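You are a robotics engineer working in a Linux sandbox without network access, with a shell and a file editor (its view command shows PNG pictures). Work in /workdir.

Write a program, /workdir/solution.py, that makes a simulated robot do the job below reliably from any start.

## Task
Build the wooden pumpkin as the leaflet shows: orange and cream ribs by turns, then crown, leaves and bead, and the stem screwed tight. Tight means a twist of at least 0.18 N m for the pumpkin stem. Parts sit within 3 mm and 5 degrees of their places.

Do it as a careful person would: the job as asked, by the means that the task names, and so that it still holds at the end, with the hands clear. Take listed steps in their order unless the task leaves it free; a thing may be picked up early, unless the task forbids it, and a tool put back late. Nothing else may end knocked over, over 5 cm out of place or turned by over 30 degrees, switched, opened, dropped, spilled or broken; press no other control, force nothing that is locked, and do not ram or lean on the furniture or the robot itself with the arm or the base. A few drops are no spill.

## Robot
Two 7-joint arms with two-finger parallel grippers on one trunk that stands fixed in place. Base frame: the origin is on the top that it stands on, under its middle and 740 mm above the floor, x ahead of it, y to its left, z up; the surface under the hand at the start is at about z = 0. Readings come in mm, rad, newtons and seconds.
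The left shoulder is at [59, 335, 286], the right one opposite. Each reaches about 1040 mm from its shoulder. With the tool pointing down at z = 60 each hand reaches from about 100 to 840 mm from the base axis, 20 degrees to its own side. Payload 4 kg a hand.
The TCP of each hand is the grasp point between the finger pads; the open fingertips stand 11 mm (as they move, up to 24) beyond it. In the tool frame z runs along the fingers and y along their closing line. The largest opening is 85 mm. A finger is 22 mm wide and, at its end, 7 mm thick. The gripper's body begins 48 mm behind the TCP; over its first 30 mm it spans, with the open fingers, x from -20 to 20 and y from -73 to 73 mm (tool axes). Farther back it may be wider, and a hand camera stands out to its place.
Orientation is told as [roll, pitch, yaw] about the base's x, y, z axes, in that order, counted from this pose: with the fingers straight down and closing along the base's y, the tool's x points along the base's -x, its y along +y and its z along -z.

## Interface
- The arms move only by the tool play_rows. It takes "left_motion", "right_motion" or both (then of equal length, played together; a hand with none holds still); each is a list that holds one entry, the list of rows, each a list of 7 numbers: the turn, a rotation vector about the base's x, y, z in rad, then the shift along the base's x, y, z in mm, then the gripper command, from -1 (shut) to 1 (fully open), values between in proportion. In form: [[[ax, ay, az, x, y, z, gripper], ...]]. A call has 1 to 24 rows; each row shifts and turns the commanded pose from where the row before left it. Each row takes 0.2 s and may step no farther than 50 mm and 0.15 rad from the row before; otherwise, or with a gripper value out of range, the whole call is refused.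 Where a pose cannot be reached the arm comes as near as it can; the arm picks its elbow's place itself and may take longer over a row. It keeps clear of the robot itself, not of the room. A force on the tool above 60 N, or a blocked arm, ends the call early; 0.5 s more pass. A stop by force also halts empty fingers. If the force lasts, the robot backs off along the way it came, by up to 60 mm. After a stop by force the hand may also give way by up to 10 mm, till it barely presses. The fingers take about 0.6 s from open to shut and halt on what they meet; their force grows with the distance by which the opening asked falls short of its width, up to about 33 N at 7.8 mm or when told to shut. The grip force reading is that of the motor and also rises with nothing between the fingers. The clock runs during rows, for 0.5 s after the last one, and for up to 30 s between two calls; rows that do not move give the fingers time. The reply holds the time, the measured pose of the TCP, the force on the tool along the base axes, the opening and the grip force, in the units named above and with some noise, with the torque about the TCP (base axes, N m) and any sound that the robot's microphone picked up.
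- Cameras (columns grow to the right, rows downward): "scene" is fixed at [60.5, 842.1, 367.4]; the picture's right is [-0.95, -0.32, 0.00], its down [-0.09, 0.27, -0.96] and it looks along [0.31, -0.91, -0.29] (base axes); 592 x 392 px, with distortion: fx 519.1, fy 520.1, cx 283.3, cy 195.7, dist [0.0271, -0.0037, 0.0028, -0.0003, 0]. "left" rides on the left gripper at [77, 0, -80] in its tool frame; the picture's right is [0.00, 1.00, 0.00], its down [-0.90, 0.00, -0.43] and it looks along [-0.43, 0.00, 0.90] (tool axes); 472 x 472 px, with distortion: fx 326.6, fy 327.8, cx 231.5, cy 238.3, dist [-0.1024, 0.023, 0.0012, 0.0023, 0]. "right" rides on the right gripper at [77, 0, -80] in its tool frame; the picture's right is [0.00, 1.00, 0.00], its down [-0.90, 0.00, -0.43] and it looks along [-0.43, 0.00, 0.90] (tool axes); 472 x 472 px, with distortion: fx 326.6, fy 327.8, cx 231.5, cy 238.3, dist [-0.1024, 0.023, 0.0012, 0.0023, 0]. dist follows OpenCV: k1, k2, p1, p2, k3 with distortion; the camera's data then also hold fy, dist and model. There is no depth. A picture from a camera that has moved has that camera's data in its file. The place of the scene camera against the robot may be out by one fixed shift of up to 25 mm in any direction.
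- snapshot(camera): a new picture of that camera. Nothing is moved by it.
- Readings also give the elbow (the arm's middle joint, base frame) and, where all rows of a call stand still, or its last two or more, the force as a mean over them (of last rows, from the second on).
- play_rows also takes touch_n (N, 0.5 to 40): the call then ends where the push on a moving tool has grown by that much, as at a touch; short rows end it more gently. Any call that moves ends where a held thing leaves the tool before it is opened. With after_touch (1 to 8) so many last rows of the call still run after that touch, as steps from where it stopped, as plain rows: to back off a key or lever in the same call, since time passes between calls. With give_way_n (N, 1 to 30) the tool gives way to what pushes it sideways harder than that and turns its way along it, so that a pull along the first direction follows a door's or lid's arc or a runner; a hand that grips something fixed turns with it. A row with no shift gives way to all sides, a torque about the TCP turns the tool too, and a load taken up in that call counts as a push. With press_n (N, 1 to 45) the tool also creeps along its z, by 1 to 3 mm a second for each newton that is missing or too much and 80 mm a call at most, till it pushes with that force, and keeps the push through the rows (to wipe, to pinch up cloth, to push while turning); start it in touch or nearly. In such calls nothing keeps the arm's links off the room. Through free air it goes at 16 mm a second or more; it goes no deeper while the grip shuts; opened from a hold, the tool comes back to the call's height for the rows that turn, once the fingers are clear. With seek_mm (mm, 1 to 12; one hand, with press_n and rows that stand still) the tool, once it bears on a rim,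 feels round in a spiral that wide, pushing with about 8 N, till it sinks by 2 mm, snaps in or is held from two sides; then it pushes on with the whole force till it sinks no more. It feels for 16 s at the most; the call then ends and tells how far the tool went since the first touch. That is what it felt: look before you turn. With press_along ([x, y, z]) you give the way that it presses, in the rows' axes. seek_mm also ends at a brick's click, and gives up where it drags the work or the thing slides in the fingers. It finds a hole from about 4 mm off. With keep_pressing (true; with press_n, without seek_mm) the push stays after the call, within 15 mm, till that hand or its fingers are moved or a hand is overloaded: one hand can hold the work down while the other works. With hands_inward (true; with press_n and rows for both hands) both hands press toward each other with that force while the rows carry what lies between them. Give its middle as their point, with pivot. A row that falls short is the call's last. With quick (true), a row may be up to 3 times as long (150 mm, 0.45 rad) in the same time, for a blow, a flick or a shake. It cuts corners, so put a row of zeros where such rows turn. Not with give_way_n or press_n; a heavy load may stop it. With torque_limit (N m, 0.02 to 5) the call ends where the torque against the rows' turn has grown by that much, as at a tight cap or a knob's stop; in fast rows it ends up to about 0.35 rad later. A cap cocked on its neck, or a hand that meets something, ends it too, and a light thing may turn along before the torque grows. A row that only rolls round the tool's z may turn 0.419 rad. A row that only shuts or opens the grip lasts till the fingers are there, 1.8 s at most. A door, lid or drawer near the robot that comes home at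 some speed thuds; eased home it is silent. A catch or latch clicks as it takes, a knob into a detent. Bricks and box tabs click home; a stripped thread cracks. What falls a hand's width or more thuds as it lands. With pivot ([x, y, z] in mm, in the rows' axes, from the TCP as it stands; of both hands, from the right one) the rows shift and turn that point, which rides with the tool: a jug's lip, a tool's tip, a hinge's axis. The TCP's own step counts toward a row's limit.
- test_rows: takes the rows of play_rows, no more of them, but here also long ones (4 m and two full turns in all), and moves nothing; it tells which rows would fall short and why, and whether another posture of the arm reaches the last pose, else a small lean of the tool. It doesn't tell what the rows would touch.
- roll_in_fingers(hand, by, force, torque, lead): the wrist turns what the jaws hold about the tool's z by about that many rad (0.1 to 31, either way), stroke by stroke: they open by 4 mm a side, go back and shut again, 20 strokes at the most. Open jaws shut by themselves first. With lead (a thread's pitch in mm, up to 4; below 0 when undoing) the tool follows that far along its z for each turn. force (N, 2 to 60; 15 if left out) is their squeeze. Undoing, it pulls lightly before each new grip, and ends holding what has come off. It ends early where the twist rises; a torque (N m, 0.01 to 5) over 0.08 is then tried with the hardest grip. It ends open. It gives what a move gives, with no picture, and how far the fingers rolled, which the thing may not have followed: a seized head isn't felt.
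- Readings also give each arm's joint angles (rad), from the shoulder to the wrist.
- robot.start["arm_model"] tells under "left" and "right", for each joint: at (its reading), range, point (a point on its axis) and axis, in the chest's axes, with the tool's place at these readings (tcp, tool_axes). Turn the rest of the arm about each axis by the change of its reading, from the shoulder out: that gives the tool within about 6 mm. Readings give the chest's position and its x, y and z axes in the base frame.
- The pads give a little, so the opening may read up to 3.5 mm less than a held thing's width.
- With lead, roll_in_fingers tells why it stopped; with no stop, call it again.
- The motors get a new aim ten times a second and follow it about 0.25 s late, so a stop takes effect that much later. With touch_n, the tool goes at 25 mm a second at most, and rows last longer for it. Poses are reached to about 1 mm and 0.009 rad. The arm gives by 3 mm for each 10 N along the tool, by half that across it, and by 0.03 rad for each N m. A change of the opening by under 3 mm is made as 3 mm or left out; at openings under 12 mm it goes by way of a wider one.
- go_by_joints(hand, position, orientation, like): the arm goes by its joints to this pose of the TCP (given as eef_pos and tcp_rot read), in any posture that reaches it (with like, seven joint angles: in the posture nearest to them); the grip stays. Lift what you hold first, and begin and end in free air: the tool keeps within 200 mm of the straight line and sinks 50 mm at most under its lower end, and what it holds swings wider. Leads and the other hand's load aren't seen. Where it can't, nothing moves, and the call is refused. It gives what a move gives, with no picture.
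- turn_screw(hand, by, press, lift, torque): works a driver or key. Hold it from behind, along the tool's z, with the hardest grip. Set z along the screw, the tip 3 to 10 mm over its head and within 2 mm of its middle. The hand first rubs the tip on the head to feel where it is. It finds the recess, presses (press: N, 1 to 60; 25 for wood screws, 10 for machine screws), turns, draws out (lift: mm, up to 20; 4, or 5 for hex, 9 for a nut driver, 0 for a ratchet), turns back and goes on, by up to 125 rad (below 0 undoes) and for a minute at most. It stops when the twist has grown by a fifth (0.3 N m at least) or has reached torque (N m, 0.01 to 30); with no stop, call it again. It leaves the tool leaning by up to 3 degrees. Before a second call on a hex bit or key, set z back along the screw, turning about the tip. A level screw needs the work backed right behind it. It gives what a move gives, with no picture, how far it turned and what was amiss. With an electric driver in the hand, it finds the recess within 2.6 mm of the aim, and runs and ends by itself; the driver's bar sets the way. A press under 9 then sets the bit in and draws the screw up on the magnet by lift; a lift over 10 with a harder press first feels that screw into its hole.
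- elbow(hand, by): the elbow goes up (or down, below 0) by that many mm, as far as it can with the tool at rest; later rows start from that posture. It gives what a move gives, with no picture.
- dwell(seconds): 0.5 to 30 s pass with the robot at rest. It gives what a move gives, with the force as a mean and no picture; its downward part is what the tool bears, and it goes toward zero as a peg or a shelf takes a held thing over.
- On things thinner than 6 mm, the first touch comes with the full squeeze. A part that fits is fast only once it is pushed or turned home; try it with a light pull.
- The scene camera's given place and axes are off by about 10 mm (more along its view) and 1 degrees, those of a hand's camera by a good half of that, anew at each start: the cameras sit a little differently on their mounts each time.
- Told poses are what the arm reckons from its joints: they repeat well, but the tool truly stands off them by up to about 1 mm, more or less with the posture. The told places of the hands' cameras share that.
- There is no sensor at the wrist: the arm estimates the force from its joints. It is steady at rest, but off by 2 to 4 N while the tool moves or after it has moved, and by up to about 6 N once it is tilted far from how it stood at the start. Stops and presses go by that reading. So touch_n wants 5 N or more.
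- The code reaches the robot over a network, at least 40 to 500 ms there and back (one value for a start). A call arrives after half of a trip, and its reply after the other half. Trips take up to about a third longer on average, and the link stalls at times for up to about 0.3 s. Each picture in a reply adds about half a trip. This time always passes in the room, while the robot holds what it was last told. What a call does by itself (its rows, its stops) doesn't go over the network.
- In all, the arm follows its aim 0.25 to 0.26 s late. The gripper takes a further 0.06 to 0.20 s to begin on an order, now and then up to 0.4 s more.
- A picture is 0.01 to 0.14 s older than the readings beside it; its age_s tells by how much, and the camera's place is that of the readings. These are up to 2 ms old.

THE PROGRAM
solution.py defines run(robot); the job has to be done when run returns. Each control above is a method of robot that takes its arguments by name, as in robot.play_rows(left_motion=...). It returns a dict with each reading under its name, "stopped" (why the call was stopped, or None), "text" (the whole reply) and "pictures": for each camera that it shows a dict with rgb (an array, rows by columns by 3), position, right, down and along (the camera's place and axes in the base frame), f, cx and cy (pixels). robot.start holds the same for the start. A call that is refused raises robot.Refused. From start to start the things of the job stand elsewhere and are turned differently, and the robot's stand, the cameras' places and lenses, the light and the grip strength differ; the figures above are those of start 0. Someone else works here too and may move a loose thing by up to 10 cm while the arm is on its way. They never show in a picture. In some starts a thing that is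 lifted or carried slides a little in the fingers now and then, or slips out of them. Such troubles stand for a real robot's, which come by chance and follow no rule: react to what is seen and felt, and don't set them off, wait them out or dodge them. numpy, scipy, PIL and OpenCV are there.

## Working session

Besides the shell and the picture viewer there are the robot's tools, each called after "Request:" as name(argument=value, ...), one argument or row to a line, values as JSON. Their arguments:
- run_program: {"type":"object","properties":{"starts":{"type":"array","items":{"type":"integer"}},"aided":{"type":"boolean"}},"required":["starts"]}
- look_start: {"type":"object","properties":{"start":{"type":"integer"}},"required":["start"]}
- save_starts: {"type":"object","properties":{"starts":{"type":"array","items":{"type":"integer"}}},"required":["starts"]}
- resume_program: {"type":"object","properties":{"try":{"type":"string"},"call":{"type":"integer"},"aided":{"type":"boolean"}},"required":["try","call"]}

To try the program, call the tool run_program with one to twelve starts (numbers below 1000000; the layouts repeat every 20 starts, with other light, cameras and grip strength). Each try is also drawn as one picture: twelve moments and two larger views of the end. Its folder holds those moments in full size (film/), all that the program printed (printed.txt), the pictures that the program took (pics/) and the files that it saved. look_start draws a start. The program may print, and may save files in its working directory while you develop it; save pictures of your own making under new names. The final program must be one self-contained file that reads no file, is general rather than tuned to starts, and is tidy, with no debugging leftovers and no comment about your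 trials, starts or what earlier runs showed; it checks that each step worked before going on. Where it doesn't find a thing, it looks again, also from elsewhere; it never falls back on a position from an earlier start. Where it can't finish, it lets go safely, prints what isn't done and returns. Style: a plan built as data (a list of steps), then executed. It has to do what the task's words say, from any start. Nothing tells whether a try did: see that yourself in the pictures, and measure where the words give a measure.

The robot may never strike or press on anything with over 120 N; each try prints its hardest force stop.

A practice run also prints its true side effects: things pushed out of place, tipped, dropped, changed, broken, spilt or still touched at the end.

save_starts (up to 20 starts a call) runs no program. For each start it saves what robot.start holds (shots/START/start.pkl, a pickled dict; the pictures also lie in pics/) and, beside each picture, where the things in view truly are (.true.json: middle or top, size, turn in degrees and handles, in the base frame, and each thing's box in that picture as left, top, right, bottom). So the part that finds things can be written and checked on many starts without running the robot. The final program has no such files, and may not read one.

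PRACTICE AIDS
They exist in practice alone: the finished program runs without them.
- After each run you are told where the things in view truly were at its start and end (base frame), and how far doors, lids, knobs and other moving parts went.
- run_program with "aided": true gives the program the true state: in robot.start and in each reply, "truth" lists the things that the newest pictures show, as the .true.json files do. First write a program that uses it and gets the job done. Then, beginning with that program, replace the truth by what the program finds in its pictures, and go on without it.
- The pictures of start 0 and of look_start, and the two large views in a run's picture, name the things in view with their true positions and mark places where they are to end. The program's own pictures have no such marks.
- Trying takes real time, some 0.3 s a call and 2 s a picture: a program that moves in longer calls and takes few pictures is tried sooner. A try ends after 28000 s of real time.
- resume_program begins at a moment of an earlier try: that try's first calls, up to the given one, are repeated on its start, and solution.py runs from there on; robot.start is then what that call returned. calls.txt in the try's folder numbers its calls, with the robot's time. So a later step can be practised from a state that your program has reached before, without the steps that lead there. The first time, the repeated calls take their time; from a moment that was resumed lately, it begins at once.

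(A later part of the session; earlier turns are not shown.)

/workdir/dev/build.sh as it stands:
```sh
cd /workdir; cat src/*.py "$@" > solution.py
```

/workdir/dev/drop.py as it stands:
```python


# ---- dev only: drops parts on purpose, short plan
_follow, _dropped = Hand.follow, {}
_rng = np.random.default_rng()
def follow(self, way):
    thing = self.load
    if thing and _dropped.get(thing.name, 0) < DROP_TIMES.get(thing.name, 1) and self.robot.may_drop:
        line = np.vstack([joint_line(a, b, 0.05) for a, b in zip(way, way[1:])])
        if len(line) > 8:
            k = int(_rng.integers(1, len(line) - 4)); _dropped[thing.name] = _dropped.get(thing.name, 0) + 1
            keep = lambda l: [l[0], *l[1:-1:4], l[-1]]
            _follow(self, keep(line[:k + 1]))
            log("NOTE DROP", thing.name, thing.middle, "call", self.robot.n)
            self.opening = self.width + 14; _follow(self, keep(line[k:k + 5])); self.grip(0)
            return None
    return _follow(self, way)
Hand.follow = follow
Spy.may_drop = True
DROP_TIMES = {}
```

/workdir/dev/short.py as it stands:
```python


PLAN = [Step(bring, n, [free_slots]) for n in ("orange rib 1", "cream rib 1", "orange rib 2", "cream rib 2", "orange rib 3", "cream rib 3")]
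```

```bash
cd /workdir && cat src/j_finding_again.py src/j_handling.py
```

```text
# ------------------------------------------------------------------ looking for things

# Where the hands look round from before anything is known: ahead, aside, up, the first yaw and the lean in degrees.
LOOKOUTS = [(350, 170, 440, 20, -8), (330, 80, 470, 50, 8)]
PUMPKIN_RANGE = Shape(Solid(circle(200, 24), [0, 215]))


def look_round(hand, lookout):
    """Pictures all round from high over the bench."""
    (x, y, z, first_yaw, lean), outward, views = lookout, np.sign(hand.arm.shoulder[1]), []
    poses = [flat(x, outward * y, outward * radians(yaw), z) @ turn(y=radians(lean)) @ DOWN for yaw in range(first_yaw, 331, 70)]
    for posture in hand.arm.inverse(np.array([*poses, flat(375, outward * 240, outward * np.pi, 430) @ DOWN]))[0]:
        if stopped := hand.follow([hand.posture, posture]):
            raise Failed(stopped)
        if len(views) < len(poses):
            views.append(hand.look())
    return views


def guess_pose(shop, thing, views, allowed=1.0):
    """Where the pictures' colours put a thing that rests on the bench, or None."""
    allowed = np.float32(depth_within(shop.room.bench, GRID) > 12) * allowed
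    shape, members = shop.room.whole(thing), family(shop, thing)
    colours = {colour for member in members for colour in member.colours}
    score, pose = likely_pose(views, shape, colours, thing.restings, shop.room.placed(members), allowed)
    log("   guess", thing.name, round(score, 2), carry(pose, shape.middle), round(np.degrees(yaw_of(pose))))
    return pose if score > 0.3 else None


def size_up(shop, views, names):
    """Finds the bench, these big things and the wall behind the leaflet. Tells whether all were found."""
    room, things = shop.room, [shop.things[name] for name in names]
    room.bench = bench_outline(views)
    for thing in things:
        thing.put(guess_pose(shop, thing, views))
    if any(thing.pose is None for thing in things):
        return False
    room.wall = max(sides_of(room.bench), key=lambda side: side[:3] @ shop.things["leaflet"].pose[:3, 0])
    doubt = 5 if all(hand.calibrated for hand in shop.hands) else 18
    room.wall[3] = max(room.wall[3] - doubt, *(room.wall[:3] @ hand.arm.shoulder + 92 for hand in shop.hands))
    choose_rests(shop)
    return True


def colour_share(view, thing):
    """How much of a thing's middle plane shows its colours."""
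    pixels = view.pixels(carry(thing.pose, thing.shape.points))
    return view.sample(colour_votes(view, thing.colours, []), pixels[None])[0, :, 0].mean()


def settle(shop, thing, view, pose):
    """Fits a thing to a close picture from a guess, which may be turned end for end or, for the base, by some slots."""
    before, fits = thing.pose, []
    ways = 10 if thing is shop.base and shop.room.on(thing) else 1 if thing.shape in ROUND else 2
    for way in range(ways):
        thing.put(pivoted(pose, thing.shape.middle, 2 * np.pi * way / ways))
        fit = fit_on_bench(shop, thing, view, 15, SLOT_ANGLE / 2 if thing is shop.base else 0.25)
        thing.put(fit.pose)
        fits.append((fit.share + 0.2 * sum(colour_share(view, part) for part in shop.room.on(thing)), fit))
    fit = max(fits, key=lambda scored: scored[0])[1]
    log("   settle", thing.name, [(round(a, 2), round(b.share, 2), b.count) for a, b in fits], true_offset(shop, None, fit.pose, thing))
    thing.put(fit.pose if fit.share > 0.6 and seen(fit) else before)
    return thing.place is fit.pose


def least_seen(shop, thing, views, hope):
    """The point of the bench round which most hope is left that the pictures have not ruled out."""
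    known = shop.room.placed(family(shop, thing))
    weight = from_above(views, [colour_votes(view, thing.colours, known) for view in views], 0)[1]
    left = hope * np.exp(-weight / 0.5) * (shop.room.distance(GRID + (0, 0, 5), known + shop.room.fixed, 20) > 10)
    return GRID.reshape(-1, 3)[(cv2.GaussianBlur(left, (0, 0), 50 / CELL) * (left > 0.3 * hope)).argmax()]


def hopes(shop, thing):
    """For each cell of the grid, how likely the thing is there: on the bench, and near its last place."""
    hope = 1.0 * (depth_within(shop.room.bench, GRID) > 12)
    return hope if thing.pose is None else hope / (1 + (norm((GRID - thing.middle)[..., :2], axis=-1) / 150) ** 4)


def search(shop, thing, views=()):
    """Finds a thing on the bench: in the given pictures, else round its last place, else where no picture has shown."""
    views, allowed, hope = list(views), np.ones(GRID.shape[:2], np.float32), hopes(shop, thing)
    for _ in range(16):
        pose = guess_pose(shop, thing, views, allowed) if views else None
        point = least_seen(shop, thing, views, hope) if pose is None else carry(pose, thing.shape.middle)
        distance = 400 if pose is None else 190 + norm(thing.shape.high - thing.shape.middle)
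        distance += 140 * bool(shop.room.unsure)
        log("   search", thing.name, "at", point, distance, "call", shop.robot.n)
        with suppress(NoWay):
            views.append(look_at(shop, point, distance, leaning(unlike=views[-1:]), without=family(shop, thing)))
            if pose is not None and settle(shop, thing, views[-1], pose):
                return
        near = norm((GRID - point)[..., :2], axis=-1) < 30
        hope[near] = 0
        allowed[near] *= 1 if pose is None else 0.6
    raise NoWay(f"the {thing.name} is not to be found")


def strays(shop, part, view):
    """The votes for a part's colours in a picture, where they don't belong to something else."""
    others = [({RACK: ["beech"], LEAFLET: COLOURS}.get(thing.shape, thing.colours), thing.shape, thing.pose)
              for thing in shop.room.things if thing is not part and thing.pose is not None]
    return stray_votes(view, part.colours, others + [(COLOURS, *fixed) for fixed in shop.room.fixed])


def settle_anyhow(shop, part, views, poses):
    """Fits a part to close pictures from several sides: lying flat if it seems to, else from one of these poses."""
    others, middle = in_the_way(shop, part), carry(poses[0], part.shape.middle)
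    fits = [fit_pose(views, part.shape, right_way_up(part, pose), (4, 4, 4, 0.1, 0.1, 0.1), others, stages=(4, 3, 2, 1, 0))
            for pose in poses]
    lying = guess_pose(shop, part, views, np.float32(norm((GRID - middle)[..., :2], axis=-1) < 80))
    if lying is not None:
        fit = fit_pose(views, part.shape, lying, (4, 4, 0, 0, 0, 0.1), others, stages=(4, 3, 2, 1, 0))
        fits.append(fit._replace(share=fit.share + 0.06))
    fit = max(fits, key=lambda fit: fit.share * (fit.count >= 50))
    log("   anyhow", part.name, [(round(f.share, 2), f.count) for f in fits], lying is not None, true_offset(shop, None, fit.pose, part))
    if fit.share > 0.72 and fit.count >= 50:
        part.put(fit.pose)
    return part.place is fit.pose


def revealing(part, pose, views):
    """The wish for a slanting view from a new side that shows a part at this pose well: a rib by its face."""
    def cost(cameras):
        edgewise = 1 - np.abs(cameras[:, :3, 2] @ pose[:3, 1]) if part.shape is RIB else 0
        return leaning((-20, 0), views)(cameras) + 5 * edgewise
    return cost


def search_part(shop, part):
    """Finds a part that may have fallen, and so may lie flat, stand on edge or lean on something."""
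    views, votes, close, doubted, poses = [], [], [], [], []
    hope, point, spotted = hopes(shop, part), part.middle * (1, 1, 0), False
    for _ in range(18):
        log("   search part", part.name, "at", point, spotted, "call", shop.robot.n)
        distance = 200 + norm(part.shape.high - part.shape.middle) if spotted else 400
        wish = revealing(part, poses[0], views[-3:]) if spotted else leaning(unlike=views[-1:])
        with suppress(NoWay):
            views.append(look_at(shop, point, distance, wish, without=[part]))
            votes.append(strays(shop, part, views[-1]))
            close += [(point, views[-1])] if spotted else []
        cells = SPACE + point * (1, 1, 0)
        field = filled(views, votes, cells) * (depth_within(shop.room.bench, cells[:, :, :1]) > 0)
        for spot in doubted:
            field[norm(cells - spot, axis=-1) < 60] *= 0.7
        score, poses = loose_poses(field, cells[0, 0, 0], part.shape)
        hope[norm((GRID - point)[..., :2], axis=-1) < 30] = 0
        spotted = score > 0.2
        point = carry(poses[0], part.shape.middle) if spotted else least_seen(shop, part, views, hope)
        near = [view for target, view in close if norm(target - point) < 90]
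        log("      score", round(score, 2), point, len(near))
        if spotted and len(near) >= 2:
            if settle_anyhow(shop, part, near[-3:], poses):
                return
            doubted.append(point)
    raise NoWay(f"the {part.name} is not to be found")


def find_again(shop, thing):
    """Finds a thing that has been moved or has slipped from the fingers."""
    if thing is shop.base:
        shop.room.unsure = [(PUMPKIN_RANGE, thing.pose)]
        for hand in shop.hands:
            rest(shop, hand)
    for hand in shop.hands:
        if hand.load is None:
            hand.grip(85)
    if thing.shape in (BASE, RACK):
        search(shop, thing)
        shop.room.unsure = []
        return
    if thing.seat and norm((thing.pose - thing.seat.pose)[:2, 3]) < 40:
        thing.put(thing.seat.place, thing.seat.support)
        view = look_at(shop, thing.middle, 250, leaning((0, 20)), without=[thing])
        measure(shop, thing.support, view)
        if sits(shop, thing, view):
            return
    thing.put(flat(*thing.middle[:2], 0) @ thing.restings[0])
    thing.seat = None
    search_part(shop, thing)


# ------------------------------------------------------------------ choosing how to bring a part to its place

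class Spot:
    """A place for a part: on the bench (support None), on a thing, or in the air for the taker's move."""

    def __init__(self, place, support=None, cost=0.0, taker=None):
        self.place, self.support, self.cost, self.taker = place, support, cost, taker

    @property
    def pose(self):
        return self.place if self.support is None else self.support.pose @ self.place


Move = namedtuple("Move", "hand grasp goal cost")
STAND_OFF = shift(z=-85)


def way_out(thing, pose, support, tool):
    """The tool's poses as it draws a part from its place out into free air."""
    if support is None:
        return [tool, *(shift(z=12) @ tool @ shift(z=-back) for back in (0, 40, 95)[:2 + (thing.shape is RIB)])]
    if thing.shape is RIB:
        return [tool, shift(z=14) @ tool, shift(*pose[:3, :3] @ [20, 0, 44]) @ tool]
    return [tool, shift(z=max(ROD_TOP - pose[2, 3], 0) + 30) @ tool]


def room_at(shop, hand, thing, grasp, spot):
    """The clearance for taking a part from this spot, or for leaving it there."""
    around, load = shop.around(hand, family(shop, thing)), carry(inv(grasp.pose), thing.shape.points)
    on_rod = spot.support is shop.base and thing.shape is not RIB
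    tool = shift(z=12 * on_rod) @ spot.pose @ grasp.pose
    if spot.taker:
        return room_to_hand_over(shop, hand, thing, tool, load, spot)
    room = room_along(shop, hand, [tool, tool @ STAND_OFF], grasp.opening, around)
    if room > 0:
        way = way_out(thing, spot.pose, spot.support, tool)
        room = min(room, room_along(shop, hand, way, grasp.width, around),
                   room_along(shop, hand, way[2:] or way[1:], grasp.width, around, load))
    return room


def room_for_taking(shop, hand, thing, grasp, start):
    """The same for taking it; each grasp that has missed it where it lies asks for more."""
    if start is None:
        return 7
    return room_at(shop, hand, thing, grasp, start) - 4 * thing.misses * (start.place is thing.pose)


def room_to_hand_over(shop, giver, thing, tool, load, spot):
    taker, grasp = spot.taker.hand, spot.taker.grasp
    other_tool, postures = spot.pose @ grasp.pose, giver.arm.inverse(np.array([tool, tool @ STAND_OFF]))[0]
    around = shop.around(taker, [thing], postures[0])
    room = room_along(shop, taker, [other_tool, other_tool @ STAND_OFF], grasp.opening, around)
    if room > 0:
        around = shop.around(giver, [thing], taker.arm.inverse(other_tool[None])[0][0])
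        room = min(room, room_along(shop, giver, [tool, tool @ STAND_OFF], 42, around),
                   room_along(shop, giver, [tool], 42, shop.around(giver, [thing]), load))
    return room


def choose_move(shop, thing, start, goals, holds, onward=bool):
    """The easiest move from a spot (None: the part is in the hand) to any goal from which onward finds a way."""
    options, places = [], np.array([goal.pose for goal in goals]).reshape(-1, 1, 4, 4)
    for hand, grasps in holds:
        grasps = [grasp for grasp in grasps if grasp.fits or not any(goal.support is shop.base for goal in goals)]
        tools = np.array([grasp.pose for grasp in grasps]).reshape(-1, 4, 4)
        costs, joints = np.array([grasp.cost + 0.7 * (hand is not shop.working) for grasp in grasps]), hand.posture[None]
        if start and grasps:
            efforts, joints = effort(hand, start.pose @ tools)
            costs += efforts + 0.3 * effort(hand, start.pose @ tools @ STAND_OFF)[0]
        usable = np.nonzero(np.isfinite(costs))[0]
        if len(usable) and goals:
            efforts, there = effort(hand, (places @ tools[usable]).reshape(-1, 4, 4))
            total = (efforts.reshape(len(goals), -1) + costs[usable] + np.array([[goal.cost] for goal in goals])
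                     + 0.2 * joint_way(there.reshape(len(goals), -1, 7), joints[usable] if start else joints))
            options += [(total[k, n], hand, grasps[usable[n]], goals[k]) for k, n in np.argwhere(np.isfinite(total))]
    room_to_take, checks, best = {}, 0, None
    for cost, hand, grasp, goal in sorted(options, key=lambda option: option[0]):
        if best and cost >= best.cost - 0.3 or checks > (60 if best else 600):
            break
        if (hand, id(grasp)) not in room_to_take:
            room_to_take[hand, id(grasp)] = room_for_taking(shop, hand, thing, grasp, start)
        room = room_to_take[hand, id(grasp)]
        if room > 1 and (not best or cost + max(7 - room, 0) < best.cost) and onward(goal):
            room, checks = min(room, room_at(shop, hand, thing, grasp, goal)), checks + 1
            if room > 1 and (not best or cost + max(7 - room, 0) < best.cost):
                best = Move(hand, grasp, goal, cost + max(7 - room, 0))
    return best


def crowding(shop, thing, points):
    """How bad each of these points on the bench is for a part: near other things, or far from the robot's front."""
    obstacles = shop.room.placed(family(shop, thing)) + shop.room.fixed
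    room = shop.room.distance(points, obstacles, 200) - norm(thing.shape.high - thing.shape.middle)
    return np.maximum(130 - room, 0) / 30 + norm(points[:, :2] - (380, 0), axis=1) / 200, room


def free_stops(shop, thing, restings):
    """Spots on the bench with room around them."""
    points = np.array([(x, y, 5.0) for x in range(-100, 700, 50) for y in range(-600, 601, 50)])
    points = points[depth_within(shop.room.bench, points) > 110]
    costs, room = crowding(shop, thing, points)
    return [Spot(flat(*points[k, :2], radians(yaw)) @ resting, cost=costs[k])
            for k in np.argsort(costs)[:25] if room[k] > 25 for yaw in range(0, 360, 30) for resting in restings]


def meetings(thing, taker):
    """Spots in the air in front of the robot, for passing a rib to the hand that makes this move."""
    slants = [*itertools.product((-50, -35, 35, 50), (0, -25, 25)), (0, -60), (0, -40), (0, 40), (0, 60)]
    poses = np.array([flat(x, y, radians(yaw), 330) @ turn(x=radians(tilt)) @ turn(y=radians(lean)) @ shift(*-thing.shape.middle)
                      for x, y in ((380, 0), (380, 130), (380, -130), (280, 0)) for yaw in range(0, 360, 30)
                      for tilt, lean in slants])
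    costs = effort(taker.hand, poses @ taker.grasp.pose)[0] + effort(taker.hand, poses @ taker.grasp.pose @ STAND_OFF)[0]
    return [Spot(pose, cost=cost, taker=taker) for pose, cost in zip(poses, costs) if np.isfinite(cost)]


def holds_of(shop, thing, start):
    if start is None:
        return [(thing.support, [thing.support.grasp._replace(pose=inv(thing.place))])]
    return [(hand, thing.grasps) for hand in shop.hands]


def last_moves(shop, thing, goals):
    """For each hand that has one, the best way to fit a part, if it could hold it as it liked."""
    return list(filter(None, (choose_move(shop, thing, None, goals, [(hand, thing.grasps)]) for hand in shop.hands)))


def hand_over(shop, rib, start, endings):
    """The best move that passes a rib, held lower down, to the other hand for one of these last moves."""
    moves = [choose_move(shop, rib, start, meetings(rib, ending), [(giver, [grasp for grasp in grasps if not grasp.fits])])
             for giver, grasps in holds_of(shop, rib, start) for ending in endings if ending.hand is not giver]
    return min(filter(None, moves), key=lambda move: move.cost, default=None)


def next_move(shop, thing, goals):
    """The next move toward a part's goals, or None: straight there if it can be, else by the other hand or by stops."""
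    here = None if thing.support in shop.hands else Spot(thing.place, thing.support)
    if move := choose_move(shop, thing, here, goals, holds_of(shop, thing, here)):
        return move
    endings, stops = last_moves(shop, thing, goals), free_stops(shop, thing, thing.restings)

    @lru_cache(maxsize=None)
    def first_move(start, stops_left):
        holds = holds_of(shop, thing, start)
        if stops_left:
            return choose_move(shop, thing, start, stops, holds, lambda stop: first_move(stop, stops_left - 1))
        return hand_over(shop, thing, start, endings) if thing.shape is RIB else choose_move(shop, thing, start, goals, holds)

    return (first_move(here, 0) or first_move(here, 1) or first_move(here, 2)) if endings else None


def pressing_grasps(thing):
    """Shut fingertips on top of a part, leaning in all ways: on its middle, or anywhere along a rib."""
    spots = [(x, 0, z) for x, z, *_ in RIB_STATIONS] if thing.shape is RIB else [thing.shape.middle]
    tips = [points[points[:, 2] < points[:, 2].min() + 1].mean(0) for points in carry(VIEW_TURNS, finger_shape(0).edges.point)]
    grasps = []
    for spot in carry(thing.pose, spots):
        above = spot + np.outer(np.arange(0, 40, 0.5), (0, 0, 1))
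        top = above[np.argmax(thing.shape.distance(thing.pose, above) > 0)]
        grasps += [Grasp(inv(thing.pose) @ shift(*top - tip) @ pose, 0, 0, norm(lean) / 20 + norm(spot - thing.middle) / 30, False)
                   for pose, tip, lean in zip(VIEW_TURNS, tips, VIEW_LEANS)]
    return grasps


def choose_drag(shop, thing):
    """The hand, the grasp and the way by which a part is best drawn along the bench into the open."""
    points, obstacles = carry(thing.pose, thing.shape.points), shop.room.placed([thing]) + shop.room.fixed
    ways = np.array([(*way, 0) for length in (35, 70, 105) for way in circle(length, 24)])
    swept = points + ways[:, None, None] * np.linspace(0.2, 1, 9)[:, None, None]
    needed = min(shop.room.distance(points, obstacles, 20).min(), 4) - 1
    ways = ways[(shop.room.distance(swept, obstacles, 20).min((1, 2)) > needed)
                & (depth_within(shop.room.bench, swept).min((1, 2)) > 40)]
    grasps, options, presses = pressing_grasps(thing), [], []
    tools = thing.pose @ np.array([grasp.pose for grasp in grasps])
    for hand in shop.hands:
        around = shop.around(hand, [thing])
        options += [(cost + grasp.cost, hand, grasp, tool, around)
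                    for cost, grasp, tool in zip(effort(hand, tools)[0], grasps, tools) if np.isfinite(cost)]
    for cost, hand, grasp, tool, around in sorted(options, key=lambda option: option[0]):
        if len(presses) < 80 and (room := room_along(shop, hand, [tool, tool @ STAND_OFF], 0, around)) > 1:
            presses.append((cost + max(12 - room, 0) / 2, hand, grasp, tool, around, min(room - 1, 5)))
    presses.sort(key=lambda press: press[0])
    for way in ways[np.argsort(crowding(shop, thing, thing.middle + ways)[0])]:
        for _, hand, grasp, tool, around, needed in presses[:25]:
            end = shift(*way) @ tool
            if room_along(shop, hand, [tool, end, end @ STAND_OFF], 0, around) > needed:
                return hand, grasp, way
    raise NoWay(f"no hand can get at the {thing.name}")
```

```bash
cd /workdir && cat src/k_fitting.py src/l_plan.py
```

```text
# ------------------------------------------------------------------ taking, passing and fitting parts

def approach(shop, thing, hand, grasp):
    """Brings a hand to a part, by a last look at it. Tells whether it got there."""
    hand.grip(grasp.opening)
    try:
        travel(shop, hand, thing.pose @ grasp.pose @ STAND_OFF)
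    except NoWay:
        thing.misses += 1
        raise
    if thing.support not in shop.hands:
        measure(shop, thing.support or thing, hand.look())
    tool = thing.pose @ grasp.pose
    hand.glide(tool @ shift(z=-32))
    hand.move(tool, step=5, touch_n=9)
    return apart(hand.pose, tool) < 4.5


def close_on(shop, thing, hand, grasp):
    if arrived := approach(shop, thing, hand, grasp):
        hand.grip(0)
    log("   gripped", arrived, hand.width, grasp.width, hand.force)
    if not arrived or abs(hand.width - grasp.width) > 0.2 * grasp.width + 2:
        hand.grip(grasp.opening)
        hand.move(hand.aim @ STAND_OFF)
        thing.misses += 1
        raise Failed(f"the {thing.name} was not taken over") if thing.support in shop.hands else Lost(thing)
    thing.misses = 0


def take(shop, thing, move):
    """Takes a part from the bench, its rack or the other hand."""
    hand, grasp, support = move.hand, move.grasp, thing.support
    close_on(shop, thing, hand, grasp)
    pose, place = thing.pose, inv(hand.pose) @ thing.pose
    closing = turn(*np.cross(place[:3, :3] @ grasp.pose[:3, 1], (0, 1, 0)))
    thing.put(shift(y=-(closing @ place @ grasp.pose)[1, 3]) @ closing @ place, hand)
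    hand.load, hand.grasp = thing, grasp
    if support in shop.hands:
        let_go(support)
    else:
        way = way_out(thing, pose, support, hand.aim)
        hand.glide(way[1], step=5)
        hand.glide(way[-1])


def let_go(hand):
    hand.load = None
    hand.grip(min(hand.width + 10, 85))
    hand.glide(hand.aim @ STAND_OFF)


def pass_on(shop, thing, move):
    hand = move.hand
    travel(shop, hand, move.goal.pose @ inv(thing.place))
    if not check_hold(shop, hand, hand.look()) or edge_on(hand) or thing.misses:
        look_over_load(shop, hand)
    take(shop, thing, move.goal.taker)


def set_down(shop, thing, move):
    hand, pose = move.hand, move.goal.pose
    travel(shop, hand, way_out(thing, pose, None, pose @ inv(thing.place))[-1])
    know_hold(shop, hand, hand.look())
    hand.glide(shift(z=8) @ pose @ inv(thing.place), step=10)
    hand.move(shift(z=-10) @ hand.aim, step=2, touch_n=6)
    thing.put(pose)
    let_go(hand)
    measure(shop, thing, hand.look())


def drag_out(shop, thing):
    """Draws a part that no hand can take into the open, with shut fingertips pressed on it."""
    hand, grasp, way = choose_drag(shop, thing)
    log("NOTE drag", thing.name, hand.side, round(grasp.cost, 2), way, "call", shop.robot.n)
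    if approach(shop, thing, hand, grasp):
        hand.press([hand.aim] * 3 + list(pose_line([hand.aim, shift(*way) @ hand.aim], 5.5)[1:]), 7)
        thing.put(shift(*way) @ thing.pose)
    thing.misses = 0
    hand.glide(shift(z=6) @ hand.aim, shift(z=6) @ hand.aim @ STAND_OFF)
    find_again(shop, thing)


def shift_base(shop):
    """Lifts the base by its rod and sets it down a little farther from what crowds it."""
    base = shop.base
    ways = np.array([(0, 0, 0), *((*way, 0) for way in circle(42, 24))])
    obstacles = shop.room.placed(family(shop, base)) + shop.room.fixed
    room = np.minimum(shop.room.distance(base.middle + ways, obstacles, 200), 170)
    spots = [Spot(shift(*way) @ base.pose, cost=-gain / 3) for way, gain in zip(ways, room - room[0]) if gain > 15]
    move = choose_move(shop, base, Spot(base.place), spots, [(hand, base.grasps) for hand in shop.hands if not hand.load])
    if not move or shop.things["crown"].support is base:
        raise NoWay("there is no room round the pumpkin")
    hand = move.hand
    log("NOTE shift base", hand.side, (move.goal.pose - base.pose)[:3, 3], "call", shop.robot.n)
    close_on(shop, base, hand, move.grasp)
    end = move.goal.pose @ move.grasp.pose
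    hand.move(shift(z=12) @ hand.aim, shift(z=12) @ end, end, step=4)
    base.put(move.goal.pose)
    let_go(hand)
    measure(shop, base, hand.look())


def make_room(shop, thing, goals):
    """Does something about a part that has no way to its place."""
    if thing.support is None and last_moves(shop, thing, goals):
        with suppress(NoWay):
            return drag_out(shop, thing)
    return shift_base(shop)


def steer(hand, tip, goal):
    """Brings a point of the load over a goal. The joints stick, so it goes by what they read."""
    for _ in range(3):
        error = (goal - carry(hand.load.pose, tip))[:2]
        if norm(error) < 0.35:
            break
        hand.glide(shift(*error * (0.9 if norm(error) > 1 else 0.7)) @ hand.aim)


def height_over(seat, hand):
    return (inv(seat) @ hand.load.pose)[2, 3]


def sink(hand, seat, height, force=7):
    """Lowers the load toward a height over its seat till it is held up. Tells how high it is then."""
    stopped = hand.move(shift(z=height - height_over(seat, hand)) @ hand.aim, step=2, touch_n=force)
    log("      sink to", round(height, 1), carry(inv(seat) @ hand.load.pose, RIB_TABS).ravel() - RIB_TABS.ravel() if hand.load.shape is RIB else (inv(seat) @ hand.load.pose)[:3, 3], hand.force, bool(stopped))
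    return height_over(seat, hand)


def sink_rib(hand, seat):
    """Lowers a rib into its slots; if only the upper tab catches, it circles a little under a light push."""
    height = sink(hand, seat, -5)
    for radius in (1.2, 2.0):
        if 2.2 < height < TAB_LENGTH - 1.2:
            ring = [seat[:3, :3] @ (x, 0.7 * y, 0) for x, y in circle(radius, 8)]
            hand.press([shift(*way) @ hand.aim for way in ring] + [hand.aim] * 2, 9)
            height = height_over(seat, hand)
            log("      sink to wiggle", carry(inv(seat) @ hand.load.pose, RIB_TABS).ravel() - RIB_TABS.ravel(), hand.force, True)
    return abs(height) < 2.5


def sink_on_rod(hand, seat, entry):
    """Lowers a part over the rod; if it bears on the rod's end, it feels round for its hole."""
    shape = hand.load.shape
    passed = entry - (1.7 if shape is STEM else 3.3)
    if sink(hand, seat, entry - 10) > passed:
        hand.press([hand.aim] * 2, 8, seek_mm=3)
        log("      seek", height_over(seat, hand), hand.force)
    if shape is STEM or height_over(seat, hand) > passed:
        return height_over(seat, hand) < passed
    end = 8 if shape is CROWN else -2.5
    return height_over(seat, hand) < end + 4 or sink(hand, seat, end, 12) < end + 6


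def sight_pumpkin(shop, hand):
    view = hand.look()
    measure(shop, shop.base, view)
    return view


def enter(shop, hand, place, offset):
    """One try at lowering the load into its place, aiming beside it by the offset. Tells whether it went in."""
    thing = hand.load
    tip, entry = (RIB_TABS.mean(0), TAB_LENGTH) if thing.shape is RIB else (np.zeros(3), ROD_TOP - place[2, 3])
    if hand.move(shift(z=entry + 12) @ shop.base.pose @ place @ inv(thing.place), step=5, touch_n=8):
        return False
    check_hold(shop, hand, sight_pumpkin(shop, hand))
    seat = shop.base.pose @ place
    if hand.move(seat @ shift(*offset, entry + 3) @ inv(thing.place), step=3, touch_n=7):
        return False
    steer(hand, tip, carry(seat @ shift(*offset), tip))
    return sink_rib(hand, seat) if thing.shape is RIB else sink_on_rod(hand, seat, entry)


# Each try: the offset to aim at, and whether the other hand first looks at the load.
TRIES = [((0, 0), False), ((0, 0), True), ((0, 1.2), False), ((0, -1.2), False), ((1.2, 0), True), ((-1.2, 0), False),
         ((-1.2, 1.4), False), ((1.2, -1.4), True), ((1.2, 1.4), False), ((-1.2, -1.4), False)]


def fit_part(shop, thing, move):
    """Brings the held part to its place on the pumpkin and leaves it there."""
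    hand, place = move.hand, move.goal.place

    def hover():
        seat = shop.base.pose @ place
        return way_out(thing, seat, shop.base, seat @ inv(thing.place))[-1]

    above = shift(z=ROD_TOP + 20 - carry(hover() @ thing.place, thing.shape.points)[:, 2].min()) @ hover()
    high = thing.shape is RIB and room_along(shop, hand, [above], hand.width, shop.around(hand), carried_points(hand)) > 5
    travel(shop, hand, above if high else hover())
    know_hold(shop, hand, sight_pumpkin(shop, hand))
    travel(shop, hand, hover())
    thing.seat = move.goal
    for offset, look_first in TRIES:
        if look_first and thing.shape is RIB:
            look_over_load(shop, hand)
        if enter(shop, hand, place, offset):
            break
        hand.glide(shift(z=14) @ hand.aim, hover(), step=7)
    else:
        raise Failed(f"the {thing.name} does not go in")
    thing.put(place, shop.base)
    let_go(hand)
    if not sits(shop, thing, sight_pumpkin(shop, hand)):
        raise Lost(thing)


def bring(shop, thing, places):
    """Brings a part to one of its places on the pumpkin, by as many moves as it takes."""
    for moves in itertools.count():
        if thing.support is shop.base:
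            return
        if moves == 8:
            raise NoWay(f"the {thing.name} gets no nearer to its place")
        goals = [Spot(place, shop.base) for place in places(shop, thing)]
        move = next_move(shop, thing, goals)
        if move is None:
            make_room(shop, thing, goals)
            continue
        log(thing.name, move.hand.side, "cost", round(move.cost, 2), "to", "hand" if move.goal.taker else "base" if move.goal.support else move.goal.place[:3, 3], "call", shop.robot.n, "t", shop.robot.last["time"], "cpu", round(time.process_time()))
        if move.hand.load is None:
            thing.seat = thing.support and Spot(thing.place, thing.support)
            take(shop, thing, move)
        (pass_on if move.goal.taker else fit_part if move.goal.support else set_down)(shop, thing, move)
        checkpoint(shop, thing.name)


def turning_grip(shop, part, angle):
    """The hand and the grasp with which a part on the rod is best turned clockwise by this angle."""
    options = []
    for hand in shop.hands:
        for grasp in filter(lambda grasp: grasp.fits, part.grasps):
            start, end = (part.pose @ turn(z=-way) @ grasp.pose for way in (0, angle))
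            cost = effort(hand, np.array([start, end]))[0].sum() + grasp.cost
            if np.isfinite(cost):
                options.append((cost, hand, grasp, [start @ STAND_OFF, start, end, end @ STAND_OFF]))
    for _, hand, grasp, corners in sorted(options, key=lambda option: option[0]):
        if room_along(shop, hand, corners, grasp.opening, shop.around(hand, [part])) > 1:
            return hand, grasp
    raise NoWay(f"no hand has room to turn the {part.name}")


def roll(hand, angle, step, **options):
    """Rolls the hand clockwise about its fingers."""
    parts = np.linspace(0, angle, 2 + int(abs(angle) / step))[1:]
    return hand.play([hand.aim @ turn(z=part) for part in parts], **options)


def straighten(shop, leaf):
    """Turns a leaf on the rod till it points the way it should."""
    for _ in range(3):
        error = yaw_of(inv(leaf.seat.place) @ leaf.place)
        if abs(error) < radians(2.5):
            return
        hand, grasp = turning_grip(shop, leaf, error)
        log("NOTE straighten", leaf.name, np.degrees(error))
        close_on(shop, leaf, hand, grasp)
        hand.glide(leaf.seat.pose @ grasp.pose)
        leaf.put(leaf.seat.place, shop.base)
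        let_go(hand)
        if not sits(shop, leaf, sight_pumpkin(shop, hand)):
            raise Lost(leaf)


def base_turned(shop, hand):
    """Whether the base is seen to have turned from where it was. If so, that is noted."""
    fit = fit_on_bench(shop, shop.base, hand.look(), 6, 0.22)
    angle = yaw_of(inv(shop.base.pose) @ fit.pose)
    log("      base turned?", round(fit.share, 2), fit.count, np.degrees(angle).round(1), (fit.pose - shop.base.pose)[:3, 3])
    if turned := seen(fit) and angle < -radians(4):
        shop.base.put(fit.pose)
    return turned


def tighten(shop, stem):
    """Screws the stem down till it turns no more: it forces the fingers apart, or the whole pumpkin turns along.

    Either takes about twice the twist that is asked. The last part of a turn is made in small steps.
    """
    hand, grasp = turning_grip(shop, stem, STROKE)
    close_on(shop, stem, hand, grasp)
    left, width = STROKE, hand.width
    for _ in range(70):
        to_seat = (stem.place[2, 3] - STEM_SEAT) / PITCH * 2 * np.pi
        angle = min(left, max(to_seat, STROKE / 10))
        if stopped := roll(hand, angle, 0.14):
            raise Failed(stopped)
        stem.put(stem.place @ flat(0, 0, -angle, -PITCH * angle / (2 * np.pi)), shop.base)
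        left, width = left - angle, min(width, hand.width)
        log("   stroke", round(to_seat - angle, 2), hand.pose[:3, 3], hand.width, hand.force, hand.moment)
        if to_seat < 0.5 and (hand.width > width + 1.3 or base_turned(shop, hand)):
            let_go(hand)
            return
        if left < 0.01:
            hand.grip(grasp.opening)
            roll(hand, -STROKE, 0.4)
            hand.grip(0)
            left = STROKE
        if hand.width < grasp.width - 5:
            let_go(hand)
            raise Lost(stem)
    let_go(hand)
    raise NoWay("the stem does not get tight")


# ------------------------------------------------------------------ the plan

def withdraw(shop, hand):
    """Draws a hand back from close quarters: a load straight up, empty fingers back the way they point."""
    if room_along(shop, hand, [hand.pose], hand.width, shop.around(hand), carried_points(hand)) < 10:
        hand.move(shift(z=60) @ hand.aim if hand.load else hand.aim @ shift(z=-60), step=6)


def persist(shop, action, tries=8):
    """Does something until it has worked, setting things right after each mishap."""
    lost = []
    while True:
        try:
            while lost:
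                find_again(shop, lost[-1])
                lost.pop()
            return action()
        except Failed as mishap:
            log("MISHAP", repr(mishap), "call", shop.robot.n)
            checkpoint(shop, "mishap")
            tries -= 3 if isinstance(mishap, NoWay) else 1
            if tries <= 0:
                raise
            if isinstance(mishap, Lost) and mishap.thing not in lost:
                lost.append(mishap.thing)
            if isinstance(mishap, NoWay):
                for hand in shop.hands:
                    hand.rest, hand.spare_rest = hand.spare_rest, hand.rest
            withdraw(shop, shop.working)


def survey(shop):
    """Finds everything on the bench, and how the hands' cameras sit."""
    for hand in shop.hands:
        outward = np.sign(hand.arm.shoulder[1])
        hand.glide(shift(z=50) @ hand.aim, step=30)
        hand.swing_to(flat(375, outward * 240, outward * radians(30), 430) @ DOWN)
    views = []
    for lookout in LOOKOUTS:
        for hand in shop.hands:
            views += look_round(hand, lookout)
            hand.tint = bench_tint([view for view in views if view.hand is hand])
        if size_up(shop, views, ["leaflet", "base", "orange rack", "cream rack"]):
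            break
    else:
        raise NoWay("the leaflet, the base and the racks are not all to be seen")
    for hand in reversed(shop.hands):
        persist(shop, partial(calibrate, shop, hand))
    size_up(shop, views, ["leaflet"])
    for name in ("orange rack", "cream rack", "crown", "large leaf", "small leaf", "bead", "stem"):
        persist(shop, partial(search, shop, shop.things[name], views))


def free_slots(shop, rib):
    """The slots in which this rib keeps the colours by turns."""
    taken = {round(yaw_of(part.place) / SLOT_ANGLE) % 10: part.colours for part in shop.room.on(shop.base)}
    return [turn(z=slot * SLOT_ANGLE) for slot in range(10) if slot not in taken
            and all((colours == rib.colours) == ((slot - other) % 2 == 0) for other, colours in taken.items())]


def on_rod(height, reference="orange rib 1", angles=range(0, 360, 15)):
    """The places on the rod at this height, pointing at these angles from a part that is already fitted."""
    return lambda shop, part: [flat(0, 0, yaw_of(shop.things[reference].seat.place) + radians(angle), height) for angle in angles]


Step = namedtuple("Step", "action part details")
PLAN = [
    *(Step(bring, f"{colour} rib {number}", [free_slots]) for colour in ("orange", "cream") for number in range(1, 6)),
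    Step(bring, "crown", [on_rod(134)]),
    Step(bring, "large leaf", [on_rod(146, "orange rib 1", range(206, 566, 72))]),
    Step(straighten, "large leaf", []),
    Step(bring, "small leaf", [on_rod(154, "large leaf", [131])]),
    Step(straighten, "small leaf", []),
    Step(bring, "bead", [on_rod(162)]),
    Step(bring, "stem", [on_rod(180)]),
    Step(tighten, "stem", []),
]


def carry_out(shop, steps):
    """Takes these steps; one that is already done, and still holds, takes no time."""
    for action, part, details in steps:
        action(shop, shop.things[part], *details)


def stand_clear(shop):
    """Puts down whatever a hand still holds and takes both hands away from the work."""
    for hand in shop.hands:
        with suppress(Failed, shop.robot.Refused):
            withdraw(shop, hand)
            if thing := hand.load:
                stops = free_stops(shop, thing, [*thing.restings, shift(z=-thing.shape.low[2])])
                if move := choose_move(shop, thing, None, stops, holds_of(shop, thing, None)):
                    set_down(shop, thing, move)
            rest(shop, hand)


def run(robot):
    robot = Spy(robot)
    try:
        shop, done = Shop(robot) if "STATE" not in globals() else resumed_shop(robot, STATE_N, STATE), 0
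        try:
            if "STATE" not in globals():
                survey(shop)
                checkpoint(shop, "surveyed")
            while done < len(PLAN) and not globals().get("SURVEY_ONLY"):
                persist(shop, partial(carry_out, shop, PLAN[:done + 1]))
                done += 1
        except (Failed, robot.Refused) as reason:
            print(f"Stopped: {reason}. Not done:", ", ".join(f"{step.action.__name__} {step.part}" for step in PLAN[done:]))
            log("STOPPED", reason)
            robot.save()
        if shop.room.wall is not None:
            stand_clear(shop)
    finally:
        robot.save()
```

```bash
cd /workdir && export OMP_NUM_THREADS=1 && cat dev/r11.py dev/render.py | head -150; sh dev/build.sh dev/spy.py dev/drop.py dev/short.py; python -c "import solution"
```

```text
exec(open('/workdir/dev/render.py').read())
def grounded(shape,P): return shift(z=-carry(P,shape.edges.point)[:,2].min())@shift(*-carry(P,shape.middle)[:2])@P
shop=seeing_shop(int(sys.argv[1]),9); t=shop.things['cream rib 5']; t.put(flat(450,-250,1)@grounded(RIB,turn(y=radians(86))))
b=shop.things['bead']; b.put(flat(*b.middle[:2],1)@grounded(BEAD,turn(x=np.pi/2)))
_bt=base_turned; cnt=[0]
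def base_turned(shop,hand): cnt[0]+=1; _bt(shop,hand); return cnt[0]>5
try:
    for k in range(9,len(PLAN)): persist(shop,partial(carry_out,shop,PLAN[:k+1]),3)
except Failed as e: print('FAILED',e)
stand_clear(shop)
print('\n'.join(l[:130] for l in LOG if not 'measure' in l))
# mock with a flat-shaded renderer: TRUE[name] = true pose overrides
__name__='x'; _s=open('/workdir/dev/mock.py').read()
_s=_s.replace("measure=lambda *a:None; check_hold=lambda *a:True; ","").replace("find_again=search=lambda *a:None; look_from_side=lambda *a:None","").replace(" sits=lambda *a:True","").replace("base_turned=lambda *a:True;","")
exec(_s)
TRUE={}; BENCH=np.array([110,120,105.]); TINT=np.array([np.log(114/124),np.log(109/124),np.log(124)])
def rgb_of(c):
    a,b,g=np.array(COLOURS[c][0])+TINT; return np.exp([a+g,g,b+g])-4
def render(shop,hand):
    cam=hand.pose@hand.camera; f,c=327.,235.5; u,v=np.meshgrid(np.arange(472),np.arange(472))
    rays=np.stack([(u-c)/f,(v-c)/f,0*u+1],-1); W=rays@cam[:3,:3].T; depth=np.where(W[...,2]<0,-cam[2,3]/np.minimum(W[...,2],-1e-6),1e5)
    on=depth_within(shop.room.bench,cam[:3,3]+W*depth[...,None])>0; im=np.where(on[...,None],BENCH,(150,140,130.))
    items=[(t.shape,TRUE.get(t.name,t.pose),rgb_of('beech' if t.shape is RACK else t.colours[0])) for t in shop.things.values() if t.pose is not None]
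    items+=[(s,p,np.array([60,60,62.])) for s,p in shop.room.fixed]+[(finger_shape(round(h.width)),h.pose,np.array([30,30,30.])) for h in shop.hands]
    for shape,pose,col in items:
        for s in shape.solids:
            T=inv(cam)@pose@s.frame; R=carry(T,s.rings())
            if R[...,2].min()<5: continue
            px=R[...,:2]/R[...,2:]*f+c
            if (px.reshape(-1,2).min(0)>472).any() or (px.reshape(-1,2).max(0)<0).any(): continue
            F=[(R[0][::-1],1),(R[-1],1)]+[(q,1) for q in np.stack([R[:-1],np.roll(R[:-1],-1,1),np.roll(R[1:],-1,1),R[1:]],2).reshape(-1,4,3)]
            F+=[(carry(T,np.c_[h,np.full(len(h),s.heights[-1]+.2)]),.3) for h in s.holes]
            for q,k in F:
                n=unit(np.cross(q,np.roll(q,-1,0)).sum(0)); d=n@q[0]
                if d>0: continue
                p=q[:,:2]/q[:,2:]*f+c; x0,y0=np.clip(np.floor(p.min(0)).astype(int),0,472); x1,y1=np.clip(np.ceil(p.max(0)).astype(int)+1,0,472)
                if x1<=x0 or y1<=y0: continue
                m=np.zeros((y1-y0,x1-x0),np.uint8); cv2.fillPoly(m,[np.int32(np.round((p-(x0,y0))*16))],1,shift=4)
                z=np.clip(d/np.minimum(rays[y0:y1,x0:x1]@n,-1e-6),q[:,2].min(),q[:,2].max()); m=(m>0)&(z<depth[y0:y1,x0:x1])
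                depth[y0:y1,x0:x1][m]=z[m]; im[y0:y1,x0:x1][m]=col*k*(0.8+0.3*(cam[:3,:3]@n)@(.3,.2,.93))
    im=np.clip(cv2.GaussianBlur(im,(0,0),.6)+np.random.normal(size=im.shape)*1.5,0,255).astype(np.uint8)
    return dict(rgb=im,right=cam[:3,0],down=cam[:3,1],along=cam[:3,2],position=cam[:3,3],f=f,cx=c,cy=c)
SHOP=[None]; VIEWS=[]
def look(self): VIEWS.append(View(render(SHOP[0],self),self)); return VIEWS[-1]
Hand.look=look
def seeing_shop(s,n=0):
    shop=SHOP[0]=mock_shop(s); TRUE.clear(); VIEWS.clear(); LOG.clear()
    for h in shop.hands: h.tint=TINT; h.calibrated=True
    for k,st in enumerate(PLAN[:min(n,10)]): t=shop.things[st.part]; t.put(turn(z=((2*k+(k>4))%10)*SLOT_ANGLE),shop.base); t.seat=Spot(t.place,shop.base)
    return shop
```

```bash
cd /workdir && export OMP_NUM_THREADS=1 && (sh dev/build.sh dev/spy.py; timeout 500 python dev/r11.py 4 2>&1 | tail -30); sh dev/build.sh dev/spy.py dev/drop.py dev/short.py; grep -n "bool" solution.py | head
```

```text
   hold stem 0.91 53 [ 0.79 -0.01 -0.98] [-1.36 -1.35  0.4 ] width 26 
stem right cost 0.51 to base call 0 t 197.50000000000014 cpu 14
   gripped True 23 23 0
   hold stem 0.98 41 [ 0.72  0.04 -0.94] [-3.19 -7.16  2.09] width 23 
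   sits stem 1.0 91 [-0.73  0.41  1.5 ] [-11.7   -7.42  -0.76] 
   gripped True 23 23 0
   stroke 23.04 [225.8   16.06 242.54] 23 0 0
   stroke 20.94 [225.8   16.06 242.54] 23 0 0
   stroke 18.85 [225.8   16.06 242.54] 23 0 0
   stroke 16.76 [225.8   16.06 242.54] 23 0 0
   stroke 14.66 [225.8   16.06 242.54] 23 0 0
   stroke 12.57 [225.8   16.06 242.54] 23 0 0
   stroke 10.47 [225.8   16.06 242.54] 23 0 0
   stroke 8.38 [225.8   16.06 242.54] 23 0 0
   stroke 6.28 [225.8   16.06 242.54] 23 0 0
   stroke 4.19 [225.8   16.06 242.54] 23 0 0
   stroke 2.09 [225.8   16.06 242.54] 23 0 0
   stroke 0.0 [225.8   16.06 242.54] 23 0 0
   stroke -0.21 [225.8   16.06 242.54] 23 0 0
      base turned? 0.44 461 0.0 [-1.61 -0.62 -5.58]
   stroke -0.42 [225.8   16.06 242.54] 23 0 0
      base turned? 0.45 485 -0.0 [-1.79 -0.   -5.27]
   stroke -0.63 [225.8   16.06 242.54] 23 0 0
      base turned? 0.48 503 -0.1 [-1.61  0.46 -3.19]
   stroke -0.84 [225.8   16.06 242.54] 23 0 0
      base turned? 0.48 496 -0.0 [-1.58  0.49 -4.08]
   stroke -1.05 [225.8   16.06 242.54] 23 0 0
      base turned? 0.46 489 0.0 [-1.35  1.04 -5.72]
   stroke -1.26 [225.8   16.06 242.54] 23 0 0
      base turned? 0.45 475 -0.1 [-1.06  1.41 -5.56]
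230:        hidden = np.zeros(len(points), bool)
1516:        distance += 140 * bool(shop.room.unsure)
1672:def choose_move(shop, thing, start, goals, holds, onward=bool):
1929:    log("      sink to", round(height, 1), carry(inv(seat) @ hand.load.pose, RIB_TABS).ravel() - RIB_TABS.ravel() if hand.load.shape is RIB else (inv(seat) @ hand.load.pose)[:3, 3], hand.force, bool(stopped))
```

```bash
cd /workdir && cat > dev/some.py <<'EOF'

DROP_TIMES = {f"{c} rib {n}": int(_rng.random() < 0.4) for c in ("orange", "cream") for n in range(1, 6)}
EOF
sh dev/build.sh dev/spy.py dev/drop.py dev/some.py && python -c "import solution; print(solution.DROP_TIMES)" && rm -rf /tmp/src_025 && cp -r src /tmp/src_025
```

```text
{'orange rib 1': 0, 'orange rib 2': 0, 'orange rib 3': 1, 'orange rib 4': 1, 'orange rib 5': 0, 'cream rib 1': 0, 'cream rib 2': 0, 'cream rib 3': 1, 'cream rib 4': 0, 'cream rib 5': 0}
```

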